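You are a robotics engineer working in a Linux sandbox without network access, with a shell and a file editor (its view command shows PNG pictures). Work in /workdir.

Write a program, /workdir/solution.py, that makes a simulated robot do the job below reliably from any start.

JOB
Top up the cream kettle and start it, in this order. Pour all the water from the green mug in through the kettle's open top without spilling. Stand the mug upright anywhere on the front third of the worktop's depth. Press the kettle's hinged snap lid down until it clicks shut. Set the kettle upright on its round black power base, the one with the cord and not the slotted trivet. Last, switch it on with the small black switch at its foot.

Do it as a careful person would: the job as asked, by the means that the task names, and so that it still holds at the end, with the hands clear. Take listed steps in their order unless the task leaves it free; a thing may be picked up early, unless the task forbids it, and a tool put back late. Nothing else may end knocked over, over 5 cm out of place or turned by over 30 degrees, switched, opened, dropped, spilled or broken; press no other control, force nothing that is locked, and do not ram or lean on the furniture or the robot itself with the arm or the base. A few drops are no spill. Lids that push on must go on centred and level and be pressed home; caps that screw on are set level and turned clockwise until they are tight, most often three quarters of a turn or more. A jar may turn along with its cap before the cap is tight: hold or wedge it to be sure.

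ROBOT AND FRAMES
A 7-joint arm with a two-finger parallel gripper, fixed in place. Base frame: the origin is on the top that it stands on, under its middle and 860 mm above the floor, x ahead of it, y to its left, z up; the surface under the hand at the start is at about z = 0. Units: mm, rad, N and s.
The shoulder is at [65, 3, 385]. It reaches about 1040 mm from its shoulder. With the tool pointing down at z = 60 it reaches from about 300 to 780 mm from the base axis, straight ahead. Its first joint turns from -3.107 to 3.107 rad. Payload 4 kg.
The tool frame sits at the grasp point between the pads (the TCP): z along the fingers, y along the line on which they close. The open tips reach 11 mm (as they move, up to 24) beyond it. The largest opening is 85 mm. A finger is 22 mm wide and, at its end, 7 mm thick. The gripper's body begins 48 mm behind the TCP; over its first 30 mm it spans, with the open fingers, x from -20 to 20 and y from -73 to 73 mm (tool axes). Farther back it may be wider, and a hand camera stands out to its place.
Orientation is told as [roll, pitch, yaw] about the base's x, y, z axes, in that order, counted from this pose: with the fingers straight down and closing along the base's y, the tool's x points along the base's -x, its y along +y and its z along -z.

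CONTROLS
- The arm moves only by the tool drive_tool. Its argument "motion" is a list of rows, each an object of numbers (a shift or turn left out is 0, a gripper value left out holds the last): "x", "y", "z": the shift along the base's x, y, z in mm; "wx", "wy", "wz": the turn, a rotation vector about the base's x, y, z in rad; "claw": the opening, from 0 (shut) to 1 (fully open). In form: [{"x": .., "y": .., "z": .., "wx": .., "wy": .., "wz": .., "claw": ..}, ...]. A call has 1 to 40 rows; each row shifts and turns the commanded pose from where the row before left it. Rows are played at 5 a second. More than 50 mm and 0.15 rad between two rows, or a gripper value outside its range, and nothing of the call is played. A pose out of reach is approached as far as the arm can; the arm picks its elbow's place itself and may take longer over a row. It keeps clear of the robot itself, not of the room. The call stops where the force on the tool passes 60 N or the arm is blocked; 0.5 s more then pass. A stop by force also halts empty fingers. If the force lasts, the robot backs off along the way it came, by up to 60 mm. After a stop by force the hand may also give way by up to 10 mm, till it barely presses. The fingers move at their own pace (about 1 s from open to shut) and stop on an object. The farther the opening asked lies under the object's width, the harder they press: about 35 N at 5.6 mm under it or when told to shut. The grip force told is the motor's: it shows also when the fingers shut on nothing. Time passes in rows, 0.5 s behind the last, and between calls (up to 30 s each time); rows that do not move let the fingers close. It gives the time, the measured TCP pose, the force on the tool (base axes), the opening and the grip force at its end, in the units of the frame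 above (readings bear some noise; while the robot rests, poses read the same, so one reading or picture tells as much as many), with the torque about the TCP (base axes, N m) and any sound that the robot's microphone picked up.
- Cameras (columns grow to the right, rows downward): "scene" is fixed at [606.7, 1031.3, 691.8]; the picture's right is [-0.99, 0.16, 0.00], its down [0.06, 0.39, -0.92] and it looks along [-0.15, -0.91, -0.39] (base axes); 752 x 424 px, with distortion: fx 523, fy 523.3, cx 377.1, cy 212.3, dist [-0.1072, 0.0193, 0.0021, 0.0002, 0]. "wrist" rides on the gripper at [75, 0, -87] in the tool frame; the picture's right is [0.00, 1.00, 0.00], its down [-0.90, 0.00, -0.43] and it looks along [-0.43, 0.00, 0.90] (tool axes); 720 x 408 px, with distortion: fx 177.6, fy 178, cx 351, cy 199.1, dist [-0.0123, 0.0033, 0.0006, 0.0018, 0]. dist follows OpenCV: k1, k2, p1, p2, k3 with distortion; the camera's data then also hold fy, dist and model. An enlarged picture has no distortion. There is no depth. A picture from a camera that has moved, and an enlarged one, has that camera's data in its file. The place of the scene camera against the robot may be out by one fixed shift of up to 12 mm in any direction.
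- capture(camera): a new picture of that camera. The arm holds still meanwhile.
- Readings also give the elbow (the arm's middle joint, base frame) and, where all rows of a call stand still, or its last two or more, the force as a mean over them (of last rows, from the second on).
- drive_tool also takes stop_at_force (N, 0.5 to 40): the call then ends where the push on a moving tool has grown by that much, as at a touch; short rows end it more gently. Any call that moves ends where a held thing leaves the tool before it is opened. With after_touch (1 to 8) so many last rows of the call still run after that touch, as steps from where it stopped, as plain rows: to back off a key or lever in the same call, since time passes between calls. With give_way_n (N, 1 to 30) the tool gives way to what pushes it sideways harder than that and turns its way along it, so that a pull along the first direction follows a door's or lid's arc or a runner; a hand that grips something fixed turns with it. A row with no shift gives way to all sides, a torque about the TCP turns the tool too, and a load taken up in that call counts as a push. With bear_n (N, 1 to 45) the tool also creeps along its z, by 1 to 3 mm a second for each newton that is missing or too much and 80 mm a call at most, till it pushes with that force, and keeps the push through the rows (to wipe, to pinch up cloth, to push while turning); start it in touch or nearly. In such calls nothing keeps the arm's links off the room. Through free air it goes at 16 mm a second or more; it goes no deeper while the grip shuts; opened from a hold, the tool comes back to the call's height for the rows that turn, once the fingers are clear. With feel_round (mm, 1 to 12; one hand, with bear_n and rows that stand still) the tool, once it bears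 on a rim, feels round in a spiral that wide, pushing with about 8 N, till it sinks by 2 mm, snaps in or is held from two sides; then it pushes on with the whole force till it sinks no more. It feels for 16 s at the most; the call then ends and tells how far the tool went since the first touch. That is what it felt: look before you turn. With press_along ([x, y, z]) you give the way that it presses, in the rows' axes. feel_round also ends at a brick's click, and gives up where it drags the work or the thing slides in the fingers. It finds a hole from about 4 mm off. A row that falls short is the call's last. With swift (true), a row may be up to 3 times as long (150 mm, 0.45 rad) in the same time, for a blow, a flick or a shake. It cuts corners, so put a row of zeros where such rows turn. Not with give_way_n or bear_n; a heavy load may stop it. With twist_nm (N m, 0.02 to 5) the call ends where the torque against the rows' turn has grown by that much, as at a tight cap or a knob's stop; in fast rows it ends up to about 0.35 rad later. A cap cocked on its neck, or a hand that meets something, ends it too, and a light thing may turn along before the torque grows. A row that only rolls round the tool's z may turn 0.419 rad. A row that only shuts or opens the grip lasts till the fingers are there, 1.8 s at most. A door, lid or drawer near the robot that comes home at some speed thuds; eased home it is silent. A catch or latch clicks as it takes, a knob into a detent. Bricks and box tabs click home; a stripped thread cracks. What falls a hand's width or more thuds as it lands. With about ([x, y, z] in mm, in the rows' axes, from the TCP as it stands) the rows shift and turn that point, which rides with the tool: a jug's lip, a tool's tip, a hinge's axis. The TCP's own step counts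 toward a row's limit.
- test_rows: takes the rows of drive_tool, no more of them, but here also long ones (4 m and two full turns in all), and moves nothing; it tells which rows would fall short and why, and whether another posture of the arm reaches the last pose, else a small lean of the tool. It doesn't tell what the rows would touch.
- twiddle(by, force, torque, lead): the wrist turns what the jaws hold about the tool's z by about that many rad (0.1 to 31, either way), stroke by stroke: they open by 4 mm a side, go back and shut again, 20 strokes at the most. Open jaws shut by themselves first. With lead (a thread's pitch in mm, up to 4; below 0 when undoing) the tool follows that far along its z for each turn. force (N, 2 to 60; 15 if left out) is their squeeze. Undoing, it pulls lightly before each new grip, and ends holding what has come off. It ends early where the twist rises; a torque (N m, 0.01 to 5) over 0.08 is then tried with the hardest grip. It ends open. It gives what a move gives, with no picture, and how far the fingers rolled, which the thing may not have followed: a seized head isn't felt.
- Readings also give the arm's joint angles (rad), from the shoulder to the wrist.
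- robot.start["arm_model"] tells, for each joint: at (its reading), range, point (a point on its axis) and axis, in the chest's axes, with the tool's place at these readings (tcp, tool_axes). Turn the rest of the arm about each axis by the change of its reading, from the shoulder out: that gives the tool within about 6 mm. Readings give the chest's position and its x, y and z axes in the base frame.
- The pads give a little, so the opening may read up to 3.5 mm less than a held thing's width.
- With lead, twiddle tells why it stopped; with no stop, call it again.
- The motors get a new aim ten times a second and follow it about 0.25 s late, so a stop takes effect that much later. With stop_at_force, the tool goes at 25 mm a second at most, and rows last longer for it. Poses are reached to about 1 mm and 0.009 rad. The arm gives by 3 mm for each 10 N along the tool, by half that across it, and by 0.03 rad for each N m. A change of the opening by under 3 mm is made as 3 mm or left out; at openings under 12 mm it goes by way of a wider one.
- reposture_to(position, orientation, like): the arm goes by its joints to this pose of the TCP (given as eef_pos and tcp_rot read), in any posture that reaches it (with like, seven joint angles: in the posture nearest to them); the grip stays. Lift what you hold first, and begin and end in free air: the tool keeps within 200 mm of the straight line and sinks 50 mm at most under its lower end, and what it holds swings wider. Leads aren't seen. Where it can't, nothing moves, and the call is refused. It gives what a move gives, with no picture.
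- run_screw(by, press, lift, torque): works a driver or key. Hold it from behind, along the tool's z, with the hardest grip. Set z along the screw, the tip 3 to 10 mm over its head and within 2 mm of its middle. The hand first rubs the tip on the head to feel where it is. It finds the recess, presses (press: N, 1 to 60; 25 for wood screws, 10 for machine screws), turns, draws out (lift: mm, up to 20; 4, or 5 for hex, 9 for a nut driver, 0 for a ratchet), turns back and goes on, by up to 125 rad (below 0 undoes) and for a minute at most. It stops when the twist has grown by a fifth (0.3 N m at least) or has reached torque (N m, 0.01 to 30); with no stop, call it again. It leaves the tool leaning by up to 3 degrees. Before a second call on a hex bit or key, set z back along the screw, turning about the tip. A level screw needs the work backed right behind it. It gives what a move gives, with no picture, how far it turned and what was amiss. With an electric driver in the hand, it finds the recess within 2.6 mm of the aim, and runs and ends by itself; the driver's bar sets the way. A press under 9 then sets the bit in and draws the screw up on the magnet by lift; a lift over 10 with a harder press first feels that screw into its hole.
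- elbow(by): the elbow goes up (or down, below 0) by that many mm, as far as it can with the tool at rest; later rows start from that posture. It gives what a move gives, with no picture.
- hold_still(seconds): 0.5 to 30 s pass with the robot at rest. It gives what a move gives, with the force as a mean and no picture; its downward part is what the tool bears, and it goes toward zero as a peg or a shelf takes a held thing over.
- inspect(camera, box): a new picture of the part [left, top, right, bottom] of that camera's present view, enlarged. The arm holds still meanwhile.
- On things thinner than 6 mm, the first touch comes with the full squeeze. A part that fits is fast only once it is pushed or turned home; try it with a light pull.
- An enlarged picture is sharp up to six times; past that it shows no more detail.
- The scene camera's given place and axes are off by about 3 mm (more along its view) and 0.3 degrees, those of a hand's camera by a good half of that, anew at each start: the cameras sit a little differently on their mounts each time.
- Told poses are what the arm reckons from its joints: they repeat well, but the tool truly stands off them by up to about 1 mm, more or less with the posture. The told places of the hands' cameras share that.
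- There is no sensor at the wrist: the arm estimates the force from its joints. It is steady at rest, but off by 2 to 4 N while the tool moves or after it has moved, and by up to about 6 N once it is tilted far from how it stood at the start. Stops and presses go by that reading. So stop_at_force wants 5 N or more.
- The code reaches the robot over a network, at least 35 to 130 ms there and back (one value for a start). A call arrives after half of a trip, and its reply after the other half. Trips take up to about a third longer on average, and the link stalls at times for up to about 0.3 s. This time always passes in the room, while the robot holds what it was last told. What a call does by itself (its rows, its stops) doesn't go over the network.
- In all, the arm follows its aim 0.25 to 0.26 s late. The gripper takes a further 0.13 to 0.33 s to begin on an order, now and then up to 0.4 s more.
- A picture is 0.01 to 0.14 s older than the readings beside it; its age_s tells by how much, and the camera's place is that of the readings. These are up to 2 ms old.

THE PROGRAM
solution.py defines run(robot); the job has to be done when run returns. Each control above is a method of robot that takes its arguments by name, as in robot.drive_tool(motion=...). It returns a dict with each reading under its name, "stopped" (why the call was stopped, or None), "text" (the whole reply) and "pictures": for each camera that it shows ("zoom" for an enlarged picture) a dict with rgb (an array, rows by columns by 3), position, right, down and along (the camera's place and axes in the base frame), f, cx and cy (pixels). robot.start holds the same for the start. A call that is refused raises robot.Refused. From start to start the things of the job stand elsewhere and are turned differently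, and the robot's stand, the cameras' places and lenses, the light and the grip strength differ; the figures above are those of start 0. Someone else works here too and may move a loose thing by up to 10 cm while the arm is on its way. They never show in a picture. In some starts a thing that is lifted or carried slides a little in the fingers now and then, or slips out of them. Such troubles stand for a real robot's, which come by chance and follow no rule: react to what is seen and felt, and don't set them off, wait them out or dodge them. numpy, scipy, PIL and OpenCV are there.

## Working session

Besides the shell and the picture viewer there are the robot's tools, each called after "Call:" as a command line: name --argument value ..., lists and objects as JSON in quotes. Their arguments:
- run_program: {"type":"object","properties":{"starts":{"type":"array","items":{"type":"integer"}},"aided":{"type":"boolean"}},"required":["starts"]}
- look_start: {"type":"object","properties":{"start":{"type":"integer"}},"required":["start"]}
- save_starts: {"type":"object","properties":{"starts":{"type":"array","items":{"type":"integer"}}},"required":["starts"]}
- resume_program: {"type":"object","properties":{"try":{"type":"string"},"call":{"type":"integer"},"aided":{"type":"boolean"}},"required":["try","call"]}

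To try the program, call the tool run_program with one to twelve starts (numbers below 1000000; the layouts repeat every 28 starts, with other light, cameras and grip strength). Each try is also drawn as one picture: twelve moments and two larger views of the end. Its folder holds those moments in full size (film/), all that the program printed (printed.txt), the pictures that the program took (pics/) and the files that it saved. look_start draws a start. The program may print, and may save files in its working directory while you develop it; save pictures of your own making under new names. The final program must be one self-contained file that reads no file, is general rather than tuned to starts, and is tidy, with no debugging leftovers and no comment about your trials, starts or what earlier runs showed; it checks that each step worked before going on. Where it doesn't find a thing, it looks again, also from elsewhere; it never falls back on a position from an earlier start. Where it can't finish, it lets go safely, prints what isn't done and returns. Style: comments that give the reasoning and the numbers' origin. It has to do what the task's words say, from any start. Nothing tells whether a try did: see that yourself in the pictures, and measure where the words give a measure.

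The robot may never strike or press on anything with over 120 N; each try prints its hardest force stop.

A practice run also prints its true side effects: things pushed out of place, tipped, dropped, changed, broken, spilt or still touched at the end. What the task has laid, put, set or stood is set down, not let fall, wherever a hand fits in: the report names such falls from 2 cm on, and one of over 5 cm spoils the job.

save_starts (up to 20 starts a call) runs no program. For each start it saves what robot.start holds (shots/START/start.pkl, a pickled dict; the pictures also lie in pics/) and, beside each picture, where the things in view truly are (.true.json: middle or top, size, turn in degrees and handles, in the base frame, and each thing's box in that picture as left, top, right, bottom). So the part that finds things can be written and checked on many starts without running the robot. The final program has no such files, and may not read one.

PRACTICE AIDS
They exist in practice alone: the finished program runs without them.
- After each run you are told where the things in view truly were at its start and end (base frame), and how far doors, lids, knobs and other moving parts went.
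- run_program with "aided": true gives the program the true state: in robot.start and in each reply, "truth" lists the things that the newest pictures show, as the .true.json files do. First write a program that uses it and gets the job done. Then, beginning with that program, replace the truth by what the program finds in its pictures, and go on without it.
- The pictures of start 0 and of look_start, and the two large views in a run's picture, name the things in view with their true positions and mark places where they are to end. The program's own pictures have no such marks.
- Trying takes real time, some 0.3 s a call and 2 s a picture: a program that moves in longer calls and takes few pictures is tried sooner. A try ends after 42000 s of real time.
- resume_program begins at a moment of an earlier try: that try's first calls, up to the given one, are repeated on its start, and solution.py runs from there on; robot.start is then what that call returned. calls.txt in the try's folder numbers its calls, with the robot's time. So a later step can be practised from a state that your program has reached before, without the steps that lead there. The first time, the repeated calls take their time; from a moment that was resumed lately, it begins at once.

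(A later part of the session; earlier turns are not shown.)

View /workdir/view/m_scene0.png

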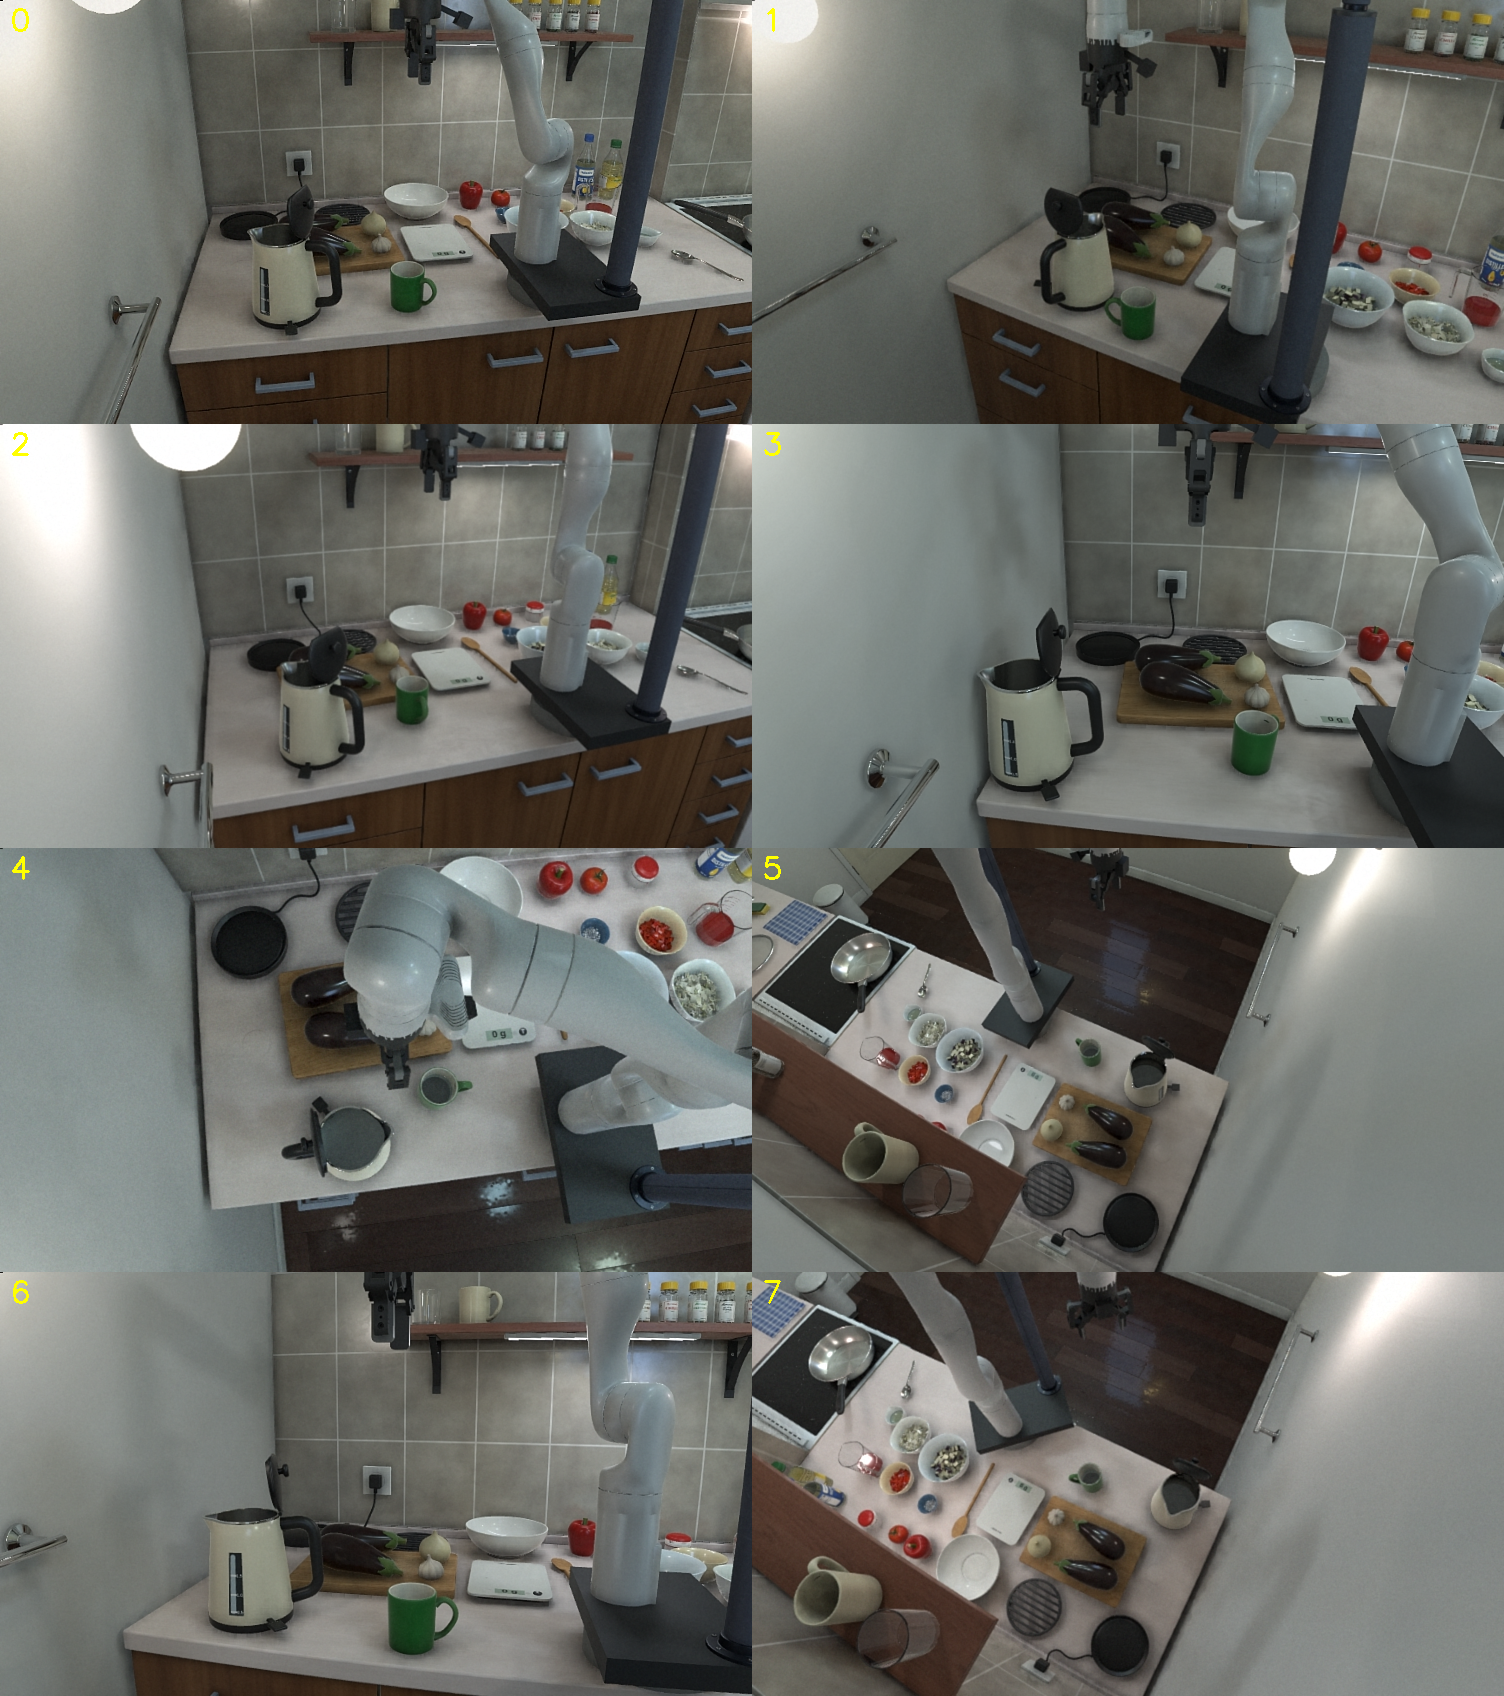

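View /workdir/view/m_scene1.png

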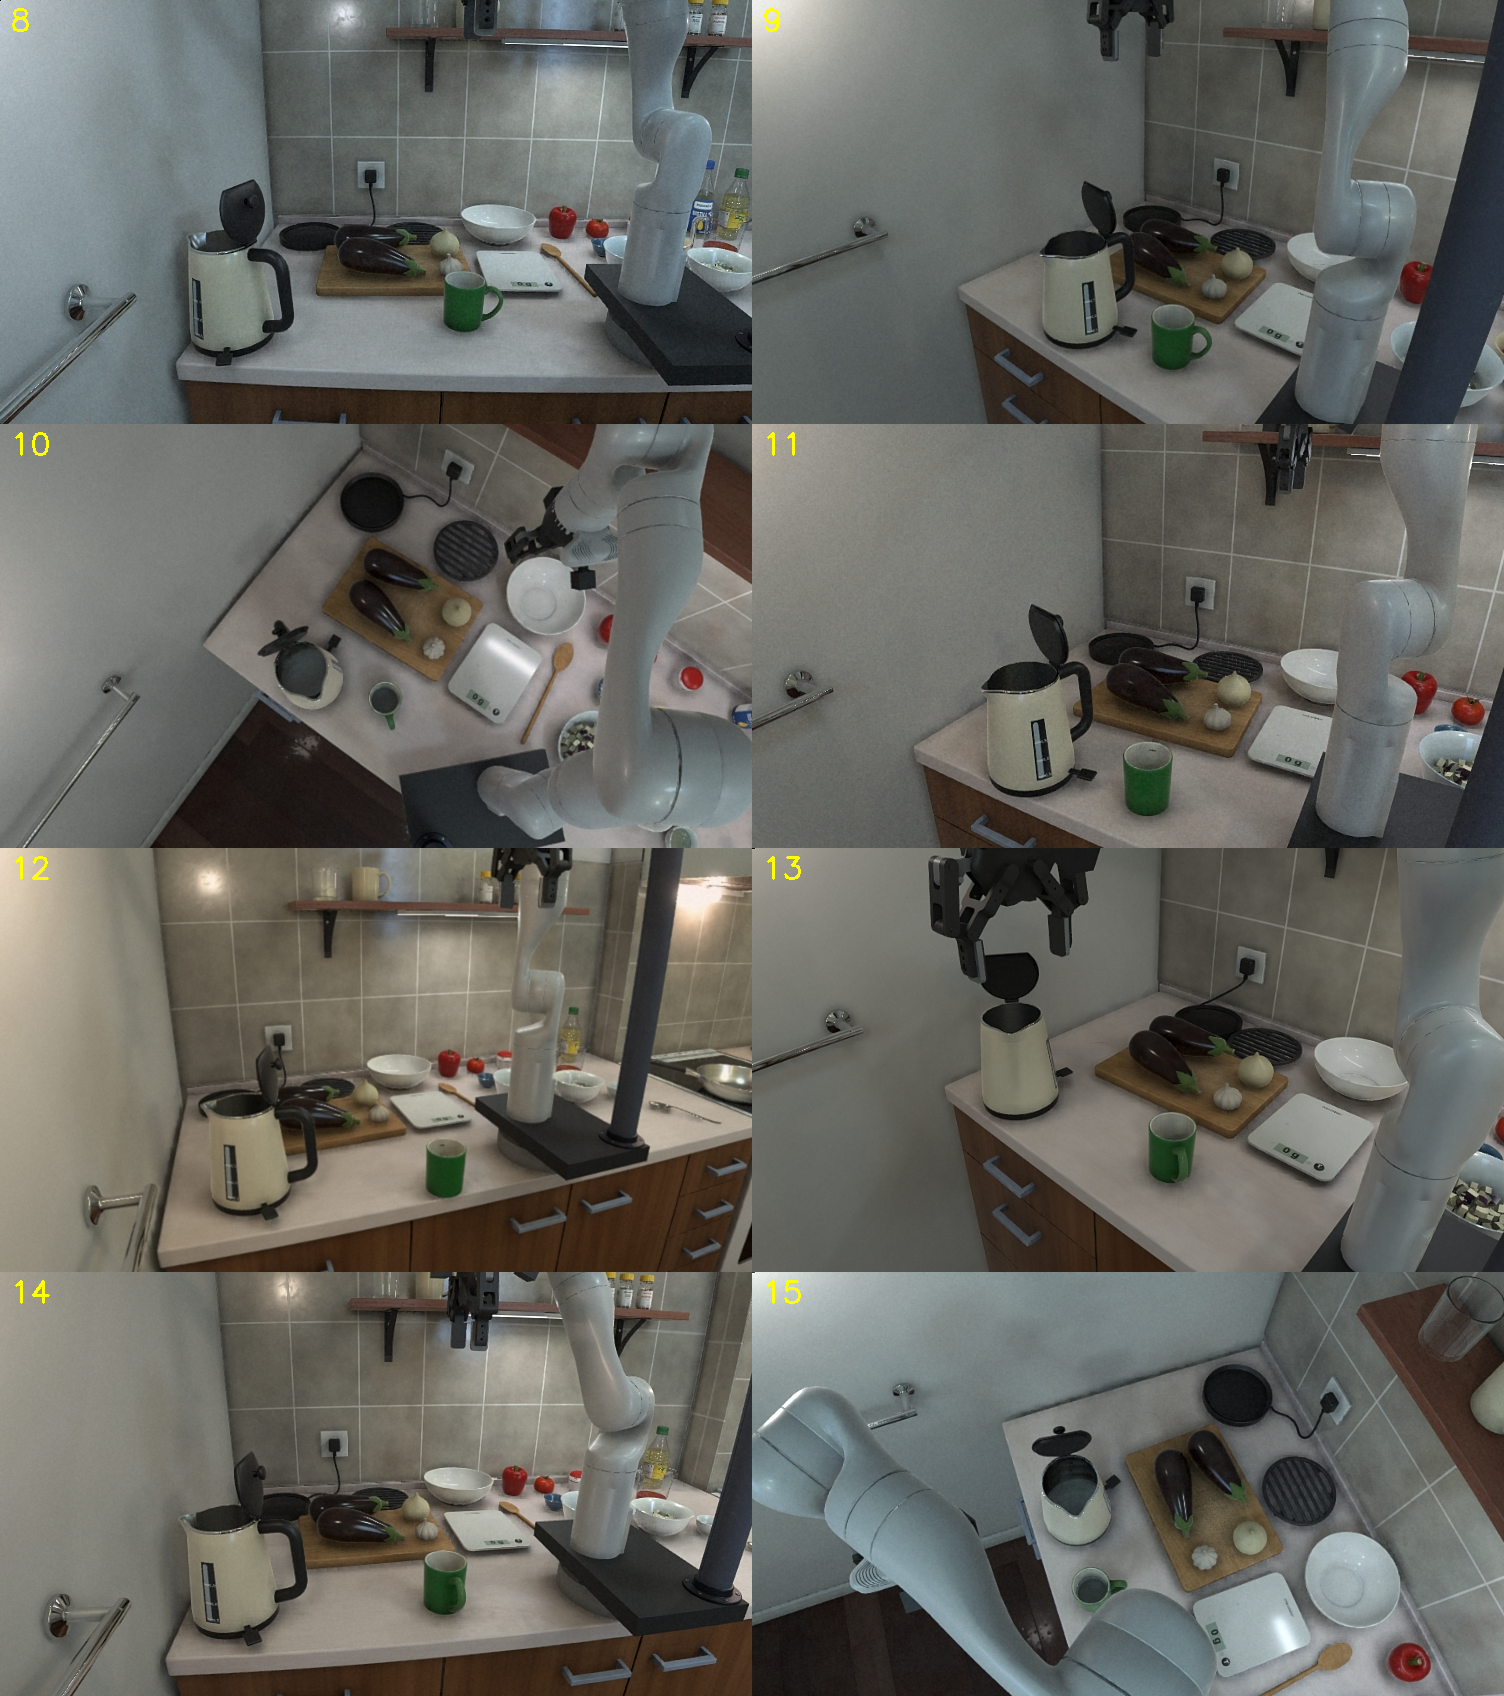

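View /workdir/view/m_scene2.png

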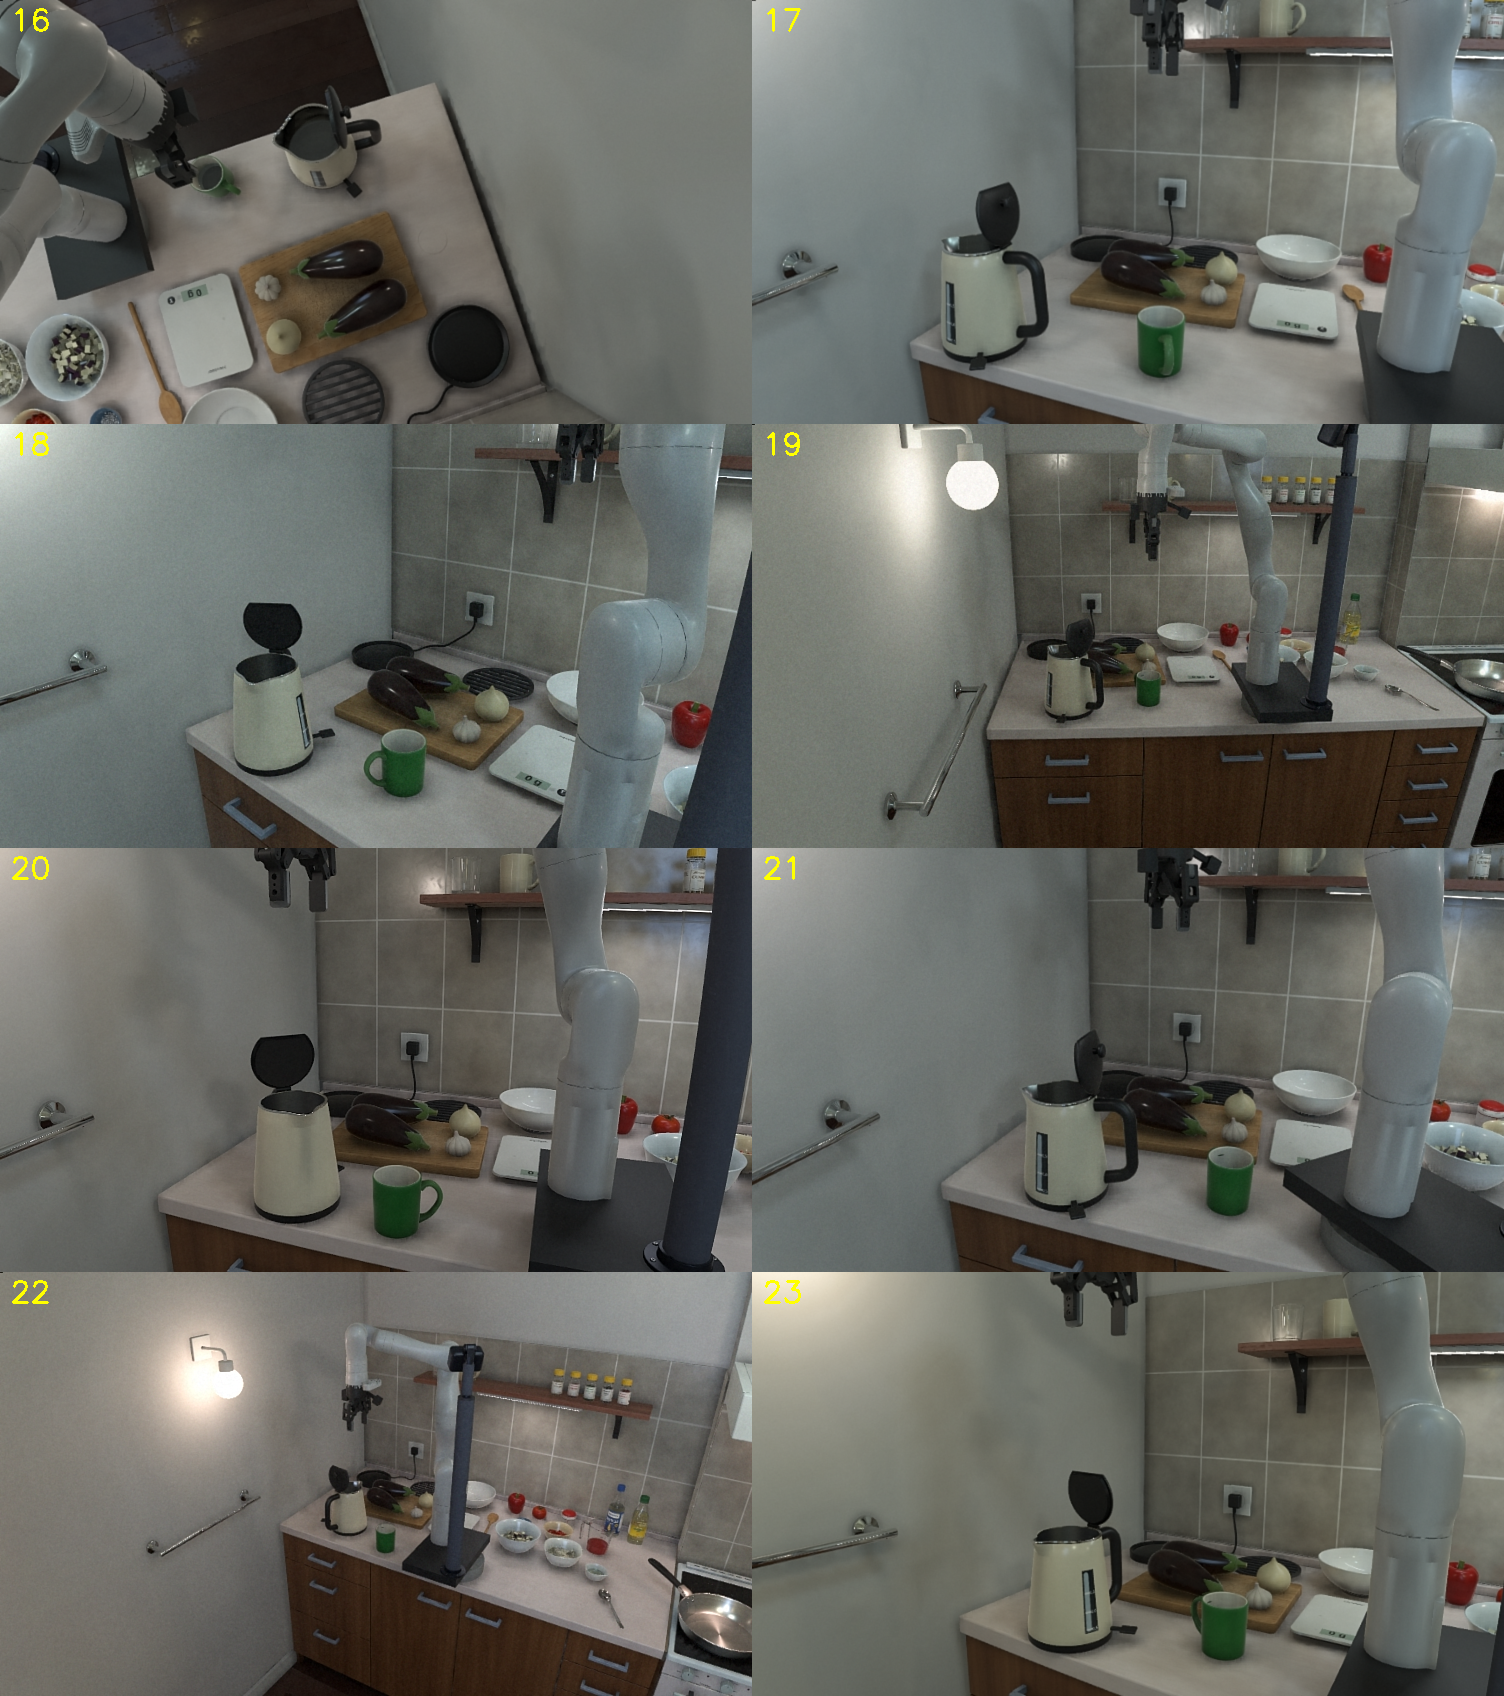

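View /workdir/view/m_wrist1.png

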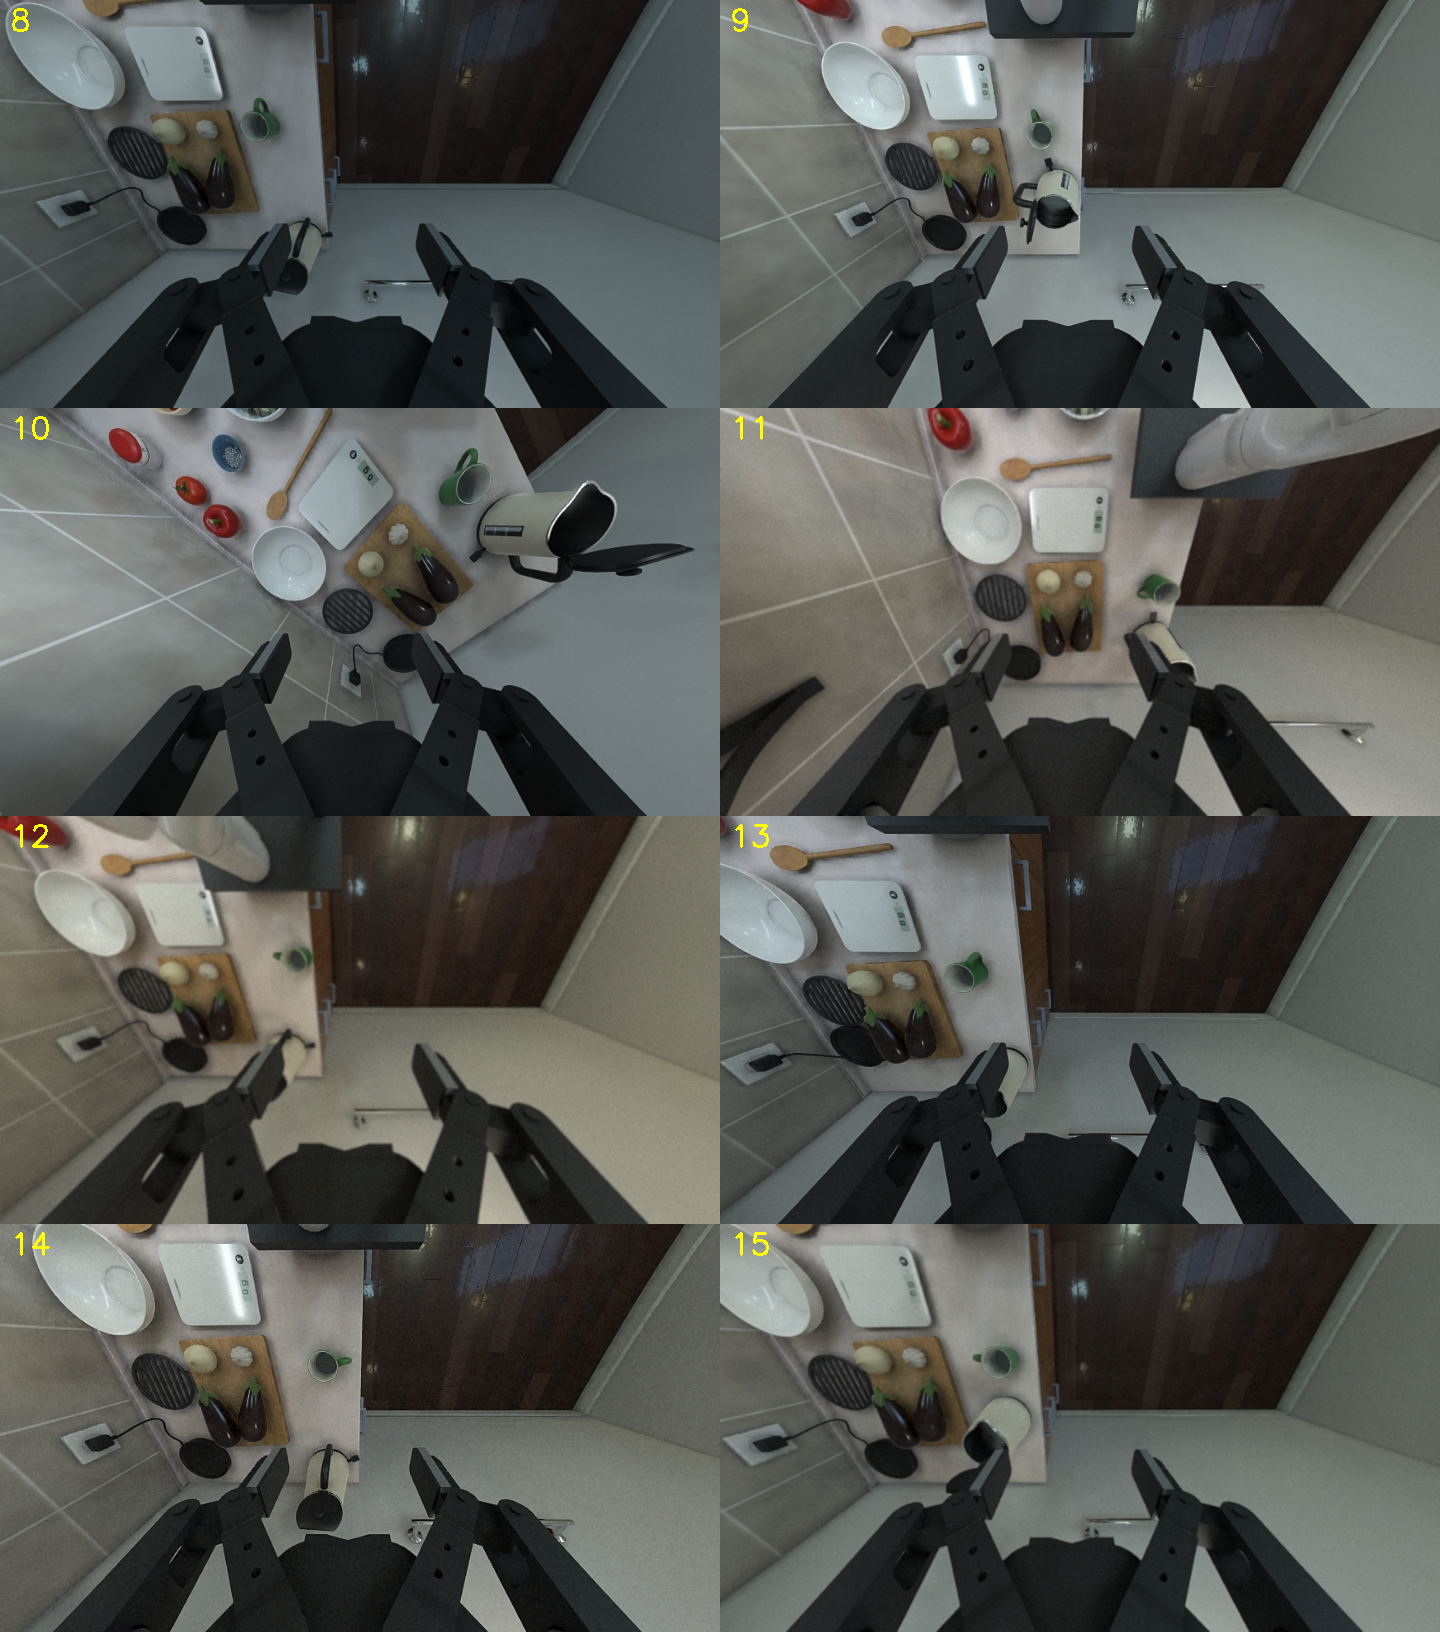

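```bash
cd /workdir; cat > solution.py <<'E'
import numpy as np, pickle, time, os
from scipy.spatial.transform import Rotation as Rot
R0=np.diag([-1.,1,-1])
def pose(r): return np.array(r['eef_pos'],float), Rot.from_euler('xyz',r['tcp_rot']).as_matrix()@R0
def run(robot):
    print(os.getcwd(), os.listdir('.'), [a for a in dir(robot) if not a.startswith('_')])
    T={t['name']:t for t in robot.start['truth']}
    print(robot.start['truth'])
    log=[]
    def keep(r): log.append(r); return r
    b=T['kettle']['box']
    keep(robot.inspect(camera='scene',box=[200,170,400,390]))
    keep(robot.inspect(camera='scene',box=[220,230,360,310]))
    keep(robot.inspect(camera='scene',box=[220,310,360,390]))
    keep(robot.inspect(camera='scene',box=[310,190,450,270]))
    cur=robot.start
    def go(p,R,claw=None):
        nonlocal cur
        p0,R_=pose(cur)
        d=np.array(p)-p0; w=Rot.from_matrix(R@R_.T).as_rotvec()
        n=int(max(1,np.ceil(np.linalg.norm(d)/40),np.ceil(np.linalg.norm(w)/.12)))
        row=dict(zip(('x','y','z','wx','wy','wz'),map(float,np.r_[d,w]/n)))
        if claw is not None: row['claw']=claw
        cur=keep(robot.drive_tool(motion=[row]*n)); print(cur['text'],list(cur.keys()),list(cur['pictures'].keys()))
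    go([480,15,200],R0)
    keep(robot.inspect(camera='scene',box=[300,0,600,330]))
    keep(robot.capture(camera='wrist'))
    r=robot.test_rows(motion=[{'x':400}]); print(r)
    go([480,15,400],R0)
    go([700,0,400],R0)
    keep(robot.capture(camera='wrist'))
    keep(robot.inspect(camera='wrist',box=[250,100,450,300]))
    go([560,-330,330],R0)
    keep(robot.capture(camera='wrist'))
    keep(robot.capture(camera='scene'))
    pickle.dump(log,open('log.pkl','wb'))
E
```

```text
(no output)
```

Call:
run_program --starts '[3]' --aided true

```text
start 3: the program crashed; ended at 0 s after 0 calls; force stops 0; side effects: none; picture: runs/003_start3/film.png
truly, at the start (base frame, mm): mug middle [308.0, -72.0, 48.0], turned -132.0 degrees; kettle middle [699.0, -8.0, 98.0], turned -176.0 degrees; kettle lid middle [677.0, -10.0, 256.0], turned to 81.9 degrees (shut 0.0, open 82.0); kettle base top [667.0, -496.0, 17.0], turned 180.0 degrees; kettle switch middle [668.0, 86.0, 22.0], turned to -0.0 degrees (shut 0.0, open 14.0)
truly, at the end (base frame, mm): mug middle [308.0, -72.0, 48.0], turned -132.0 degrees; kettle middle [699.0, -8.0, 98.0], turned -176.0 degrees; kettle lid middle [677.0, -10.0, 256.0], turned to 81.9 degrees (shut 0.0, open 82.0); kettle base top [667.0, -496.0, 17.0], turned 180.0 degrees; kettle switch middle [668.0, 86.0, 22.0], turned to -0.0 degrees (shut 0.0, open 14.0)
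truly, parts that move: kettle lid turns from 0 (shut) to 82 (open) degrees: 81.9 at the start, 81.9 to 81.9 on the way, 81.9 at the end; kettle switch turns from 0 (shut) to 14 (open) degrees: -0 at the start, -0 to -0 on the way, -0 at the end
/workdir/runs/003_start3 ['.link', 'solution.py', 'printed.txt', 'pics'] ['Refused', 'start']
[{'name': 'mug', 'centre': [308.0, -72.0, 48.0], 'size': [116.0, 78.0, 95.0], 'yaw': -132.0, 'tilt': 0, 'foot_top_z': [0.0, 95.0], 'handles': [[272.0, -112.0, 56.0]]}, {'name': 'kettle', 'centre': [699.0, -8.0, 98.0], 'size': [219.0, 156.0, 196.0], 'yaw': -176.0, 'tilt': 0, 'foot_top_z': [0.0, 196.0], 'handles': [[605.0, -14.0, 113.0]]}, {'name': 'kettle lid', 'centre': [677.0, -10.0, 256.0], 'handles': [[656.0, -11.0, 276.0]], 'moves': 'turns', 'axis': [0.06, -1.0, 0.0], 'pivot': [669.0, -10.0, 199.0], 'now': 81.9, 'shut_open': [0.0, 82.0]}, {'name': 'kettle base', 'top': [667.0, -496.0, 17.0], 'size': [20.0, 20.0], 'yaw': 180.0}, {'name': 'kettle switch', 'centre': [668.0, 86.0, 22.0], 'handles': [[666.0, 91.0, 26.0]], 'moves': 'turns', 'axis': [-0.83, -0.55, 0.0], 'pivot': [690.0, 54.0, 22.0], 'now': -0.0, 'shut_open': [0.0, 14.0]}]
Traceback (most recent call last):
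  File "solution.py", line 11, in run
    b=T['kettle']['box']
      ~~~~~~~~~~~^^^^^^^
KeyError: 'box'
```

```bash
cd /workdir; sed -i "/b=T\['kettle'\]\['box'\]/d; /print(robot.start\['truth'\])/d" solution.py
```

```text
(no output)
```

Call:
run_program --starts '[3]' --aided true

```text
start 3: the program ran to its end; ended at 10 s after 15 calls; force stops 0; side effects: none; picture: runs/004_start3/film.png
truly, at the start (base frame, mm): mug middle [308.0, -72.0, 48.0], turned -132.0 degrees; kettle middle [699.0, -8.0, 98.0], turned -176.0 degrees; kettle lid middle [677.0, -10.0, 256.0], turned to 81.9 degrees (shut 0.0, open 82.0); kettle base top [667.0, -496.0, 17.0], turned 180.0 degrees; kettle switch middle [668.0, 86.0, 22.0], turned to -0.0 degrees (shut 0.0, open 14.0)
truly, at the end (base frame, mm): mug middle [308.0, -72.0, 48.0], turned -132.0 degrees; kettle middle [699.0, -8.0, 98.0], turned -176.0 degrees; kettle lid middle [677.0, -10.0, 256.0], turned to 81.9 degrees (shut 0.0, open 82.0); kettle base top [667.0, -496.0, 17.0], turned 180.0 degrees; kettle switch middle [668.0, 86.0, 22.0], turned to -0.0 degrees (shut 0.0, open 14.0); aubergine middle [469.0, -350.0, 62.0], turned -168.0 degrees; aubergine middle [449.0, -235.0, 63.0], turned 172.0 degrees; wooden board middle [420.0, -290.0, 11.0], turned -177.0 degrees; kettle base plug middle [500.0, -631.0, 160.0], turned 180.0 degrees; kettle base middle [667.0, -496.0, 12.0], turned 160.0 degrees; onion middle [295.0, -350.0, 61.0], turned 180.0 degrees; garlic bulb middle [290.0, -240.0, 48.0], turned 180.0 degrees; kettle base cord middle [525.0, -604.0, 38.0]; trivet middle [370.0, -525.0, 9.0], turned 180.0 degrees; tumbler middle [350.0, -560.0, 626.0], turned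 180.0 degrees
truly, parts that move: kettle lid turns from 0 (shut) to 82 (open) degrees: 81.9 at the start, 81.9 to 81.9 on the way, 81.9 at the end; kettle switch turns from 0 (shut) to 14 (open) degrees: -0 at the start, -0 to -0 on the way, -0 at the end; top wide drawer slides from 0 (shut) to 380 (open) mm: 0 at the start, 0 to 0 on the way, 0 at the end
 22.0], 'yaw': -177.0, 'tilt': 0, 'foot_top_z': [0.0, 22.0]}, {'name': 'aubergine', 'centre': [469.0, -350.0, 62.0], 'size': [211.0, 80.0, 80.0], 'yaw': -168.0, 'tilt': 0, 'foot_top_z': [22.0, 102.0]}, {'name': 'onion', 'centre': [295.0, -350.0, 61.0], 'size': [74.0, 74.0, 78.0], 'yaw': 180.0, 'tilt': 0, 'foot_top_z': [22.0, 100.0]}], 'pictures': {}}
time_s: 4.4
eef_pos: [480.4, 14.8, 400.6]
tcp_rot: [0.0, -0.004, -0.002]
wrist_force: [-1.5, -0.3, -2.1]
moment: [-0.08, -0.39, 0.01]
grip_width: 85.3
finger_force: 0.1
joint angles: [-0.759, 0.637, -1.391, 1.52, 0.627, 1.503, 2.505]
elbow: [230.0, -176.0, 726.9]
joints allow a turn about the tool's z of: [6.109, -0.873]
chest position: [0.1, 0.1, 384.6]
chest axes: [[1.0, 0.0, 0.0], [0.0, 1.0, 0.0], [0.0, 0.0, 1.0]] ['stopped', 'text', 'time_s', 'eef_pos', 'tcp_rot', 'wrist_force', 'moment', 'grip_width', 'finger_force', 'joint angles', 'elbow', "joints allow a turn about the tool's z of", 'chest position', 'chest axes', 'truth', 'pictures'] []
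time_s: 6.4
eef_pos: [700.3, -0.1, 399.5]
tcp_rot: [0.0, 0.005, 0.0]
wrist_force: [-1.5, -0.6, -0.3]
moment: [0.09, -0.46, 0.03]
grip_width: 85.3
finger_force: 0.1
joint angles: [-0.157, 1.03, -1.054, 0.396, 0.901, 1.894, 2.939]
elbow: [412.0, -64.0, 606.1]
joints allow a turn about the tool's z of: [6.109, 0.0]
chest position: [0.1, 0.1, 384.6]
chest axes: [[1.0, 0.0001, 0.0], [-0.0001, 1.0, 0.0], [0.0, 0.0, 1.0]] ['stopped', 'text', 'time_s', 'eef_pos', 'tcp_rot', 'wrist_force', 'moment', 'grip_width', 'finger_force', 'joint angles', 'elbow', "joints allow a turn about the tool's z of", 'chest position', 'chest axes', 'truth', 'pictures'] []
time_s: 9.6
eef_pos: [567.1, -313.4, 333.6]
tcp_rot: [0.003, -0.001, -0.007]
wrist_force: [-0.9, -0.3, -0.1]
moment: [0.0, -0.36, -0.08]
grip_width: 85.3
finger_force: 0.0
joint angles: [-0.93, 1.326, -1.99, 0.96, 1.599, 2.049, 3.06]
elbow: [292.1, -334.7, 491.9]
out of reach, approached as far as the arm can: row 10 (row 10: joint 6, 7 at its end (1 is at the shoulder); short by 19.0 mm and 0.0 rad)
joints allow a turn about the tool's z of: [6.109, 0.0]
chest position: [0.1, 0.1, 384.6]
chest axes: [[1.0, 0.0, 0.0], [0.0, 1.0, 0.0], [0.0, 0.0, 1.0]] ['stopped', 'text', 'time_s', 'eef_pos', 'tcp_rot', 'wrist_force', 'moment', 'grip_width', 'finger_force', 'joint angles', 'elbow', 'out of reach, approached as far as the arm can', "joints allow a turn about the tool's z of", 'chest position', 'chest axes', 'truth', 'pictures'] []
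```

```bash
cd /workdir/runs/004_start3; ls . pics film; cat calls.txt; grep -a "'stopped'" printed.txt | cut -c1-700 | sed -n 2p; cat pics/001*.json; python3 - <<'E'
import pickle
L=pickle.load(open('log.pkl','rb'))
for r in L: print({k:(v['rgb'].shape, v['f']) for k,v in r['pictures'].items()}, r['time_s'])
for t in L[-2]['truth']: print(t)
E
```

```text
.:
calls.txt
film
film.png
log.pkl
pics
printed.txt
solution.py

film:
00_0s.png
01_0s.png
02_6s.png
03_6s.png
04_6s.png
05_6s.png
06_10s.png
07_10s.png
08_10s.png
09_10s.png
10_10s.png
11_10s.png

pics:
000_scene.json
000_scene.png
000_wrist.json
000_wrist.png
001_zoom.json
001_zoom.png
002_zoom.json
002_zoom.png
003_zoom.json
003_zoom.png
004_zoom.json
004_zoom.png
006_zoom.json
006_zoom.png
007_wrist.json
007_wrist.png
012_wrist.json
012_wrist.png
013_zoom.json
013_zoom.png
015_wrist.json
015_wrist.png
016_scene.json
016_scene.png
1 0.1 s inspect
2 0.1 s inspect
3 0.2 s inspect
4 0.2 s inspect
5 2.3 s drive_tool
6 2.4 s inspect
7 2.5 s capture
8 2.5 s test_rows
9 4.4 s drive_tool
10 6.4 s drive_tool
11 6.5 s capture
12 6.5 s inspect
13 9.6 s drive_tool
14 9.6 s capture
15 9.7 s capture
{'stopped': None, 'text': 'would fall short: row 1 (row 1: joint 7 at its end (1 is at the shoulder); short by 97.0 mm and 0.0 rad; no clear posture reaches the last pose from here; it does with the tool turned by [0.0, -0.524, 0.0] rad about the base axes)', 'would fall short': 'row 1 (row 1: joint 7 at its end (1 is at the shoulder); short by 97.0 mm and 0.0 rad; no clear posture reaches the last pose from here; it does with the tool turned by [0.0, -0.524, 0.0] rad about the base axes)', 'truth': [{'name': 'mug', 'centre': [308.0, -72.0, 48.0], 'size': [116.0, 78.0, 95.0], 'yaw': -132.0, 'tilt': 0, 'foot_top_z': [0.0, 95.0], 'handles':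 [[272.0, -112.0, 56.0]]}, {'name': 'kettle', 'centre'
{"position": [462.4, 652.3, 582.7], "right": [-0.9921, -0.1255, 0.0], "down": [-0.0524, 0.4142, -0.9087], "along": [0.1141, -0.9015, -0.4175], "f": 856.6, "cx": 524.3, "cy": 80.2, "age_s": 0.039}Traceback (most recent call last):
  File "<stdin>", line 3, in <module>
KeyError: 'time_s'
```

```bash
cd /workdir/runs/004_start3; python3 - <<'E'
import pickle
L=pickle.load(open('log.pkl','rb'))
for r in L: print({k:(v['rgb'].shape, v['f']) for k,v in r['pictures'].items()}, [k for k in r.keys()] if r['pictures'] else '')
for t in L[-2]['truth']: print(t)
E
cat > /workdir/dev/mont.py <<'E'
import sys,cv2,numpy as np
def mont(files,out,cols=2,h=None,label=True):
    ims=[cv2.imread(f) if isinstance(f,str) else f for f in files]
    if h: ims=[cv2.resize(i,(int(i.shape[1]*h/i.shape[0]),h),interpolation=cv2.INTER_AREA if i.shape[0]>h else cv2.INTER_CUBIC) for i in ims]
    H=max(i.shape[0] for i in ims); W=max(i.shape[1] for i in ims)
    rows=(len(ims)+cols-1)//cols
    M=np.zeros((rows*H,cols*W,3),np.uint8)
    for k,i in enumerate(ims):
        if label and isinstance(files[k],str): cv2.putText(i,files[k].split('/')[-1][:-4],(4,14),0,.5,(0,255,255),1)
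        M[k//cols*H:k//cols*H+i.shape[0],k%cols*W:k%cols*W+i.shape[1]]=i
    cv2.imwrite(out,M)
if __name__=='__main__':
    mont(sys.argv[4:],sys.argv[1],int(sys.argv[2]),int(sys.argv[3]) or None)
E
python3 /workdir/dev/mont.py /workdir/view/a.png 2 0 pics/00[1-6]_zoom.png pics/013_zoom.png pics/012_wrist.png pics/015_wrist.png
```

```text
{'zoom': ((421, 752, 3), 856.6)} ['stopped', 'text', '1.86 times; it has an f, cx and cy of its own', 'truth', 'pictures']
{'zoom': ((421, 752, 3), 2376.8)} ['stopped', 'text', '5.16 times; it has an f, cx and cy of its own', 'truth', 'pictures']
{'zoom': ((421, 752, 3), 2298.2)} ['stopped', 'text', '4.99 times; it has an f, cx and cy of its own', 'truth', 'pictures']
{'zoom': ((421, 752, 3), 2411.4)} ['stopped', 'text', '5.24 times; it has an f, cx and cy of its own', 'truth', 'pictures']
{} 
{'zoom': ((421, 752, 3), 561.1)} ['stopped', 'text', '1.22 times; it has an f, cx and cy of its own', 'truth', 'pictures']
{'wrist': ((408, 720, 3), 177.6)} ['stopped', 'text', 'taken', 'truth', 'pictures']
{} 
{} 
{'wrist': ((408, 720, 3), 177.6)} ['stopped', 'text', 'taken', 'truth', 'pictures']
{'zoom': ((411, 720, 3), 363.0)} ['stopped', 'text', '2.04 times; it has an f, cx and cy of its own', 'truth', 'pictures']
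{} 
{'wrist': ((408, 720, 3), 177.6)} ['stopped', 'text', 'taken', 'truth', 'pictures']
{'scene': ((424, 752, 3), 460.3)} ['stopped', 'text', 'taken', 'truth', 'pictures']
{'name': 'mug', 'centre': [308.0, -72.0, 48.0], 'size': [116.0, 78.0, 95.0], 'yaw': -132.0, 'tilt': 0, 'foot_top_z': [0.0, 95.0], 'handles': [[272.0, -112.0, 56.0]]}
{'name': 'kettle', 'centre': [699.0, -8.0, 98.0], 'size': [219.0, 156.0, 196.0], 'yaw': -176.0, 'tilt': 0, 'foot_top_z': [0.0, 196.0], 'handles': [[605.0, -14.0, 113.0]]}
{'name': 'kettle lid', 'centre': [677.0, -10.0, 256.0], 'handles': [[656.0, -11.0, 276.0]], 'moves': 'turns', 'axis': [0.06, -1.0, 0.0], 'pivot': [669.0, -10.0, 199.0], 'now': 81.9, 'shut_open': [0.0, 82.0]}
{'name': 'kettle base', 'top': [667.0, -496.0, 17.0], 'size': [20.0, 20.0], 'yaw': 180.0}
{'name': 'kettle switch', 'centre': [668.0, 86.0, 22.0], 'handles': [[666.0, 91.0, 26.0]], 'moves': 'turns', 'axis': [-0.83, -0.55, 0.0], 'pivot': [690.0, 54.0, 22.0], 'now': -0.0, 'shut_open': [0.0, 14.0]}
{'name': 'aubergine', 'centre': [469.0, -350.0, 62.0], 'size': [211.0, 80.0, 80.0], 'yaw': -168.0, 'tilt': 0, 'foot_top_z': [22.0, 102.0]}
{'name': 'aubergine', 'centre': [449.0, -235.0, 63.0], 'size': [208.0, 81.0, 82.0], 'yaw': 172.0, 'tilt': 0, 'foot_top_z': [22.0, 104.0]}
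{'name': 'wooden board', 'centre': [420.0, -290.0, 11.0], 'size': [360.0, 250.0, 22.0], 'yaw': -177.0, 'tilt': 0, 'foot_top_z': [0.0, 22.0]}
{'name': 'kettle base plug', 'centre': [500.0, -631.0, 160.0], 'size': [36.0, 40.0, 43.0], 'yaw': 180.0, 'tilt': 90, 'foot_top_z': [140.0, 180.0]}
{'name': 'kettle base', 'centre': [667.0, -496.0, 12.0], 'size': [179.0, 179.0, 23.0], 'yaw': 160.0, 'tilt': 0, 'foot_top_z': [0.0, 23.0]}
{'name': 'onion', 'centre': [295.0, -350.0, 61.0], 'size': [74.0, 74.0, 78.0], 'yaw': 180.0, 'tilt': 0, 'foot_top_z': [22.0, 100.0]}
{'name': 'garlic bulb', 'centre': [290.0, -240.0, 48.0], 'size': [56.0, 56.0, 51.0], 'yaw': 180.0, 'tilt': 0, 'foot_top_z': [22.0, 73.0]}
{'name': 'kettle base cord', 'centre': [525.0, -604.0, 38.0], 'corners': [[494.0, -618.0, 81.0], [608.0, -569.0, 8.0], [608.0, -569.0, 8.0], [488.0, -612.0, 32.0]], 'top_z': 130.0}
{'name': 'trivet', 'centre': [370.0, -525.0, 9.0], 'size': [180.0, 180.0, 18.0], 'yaw': 180.0, 'tilt': 0, 'foot_top_z': [0.0, 18.0]}
{'name': 'tumbler', 'centre': [350.0, -560.0, 626.0], 'size': [80.0, 78.0, 92.0], 'yaw': 180.0, 'tilt': 0, 'foot_top_z': [580.0, 672.0]}
```

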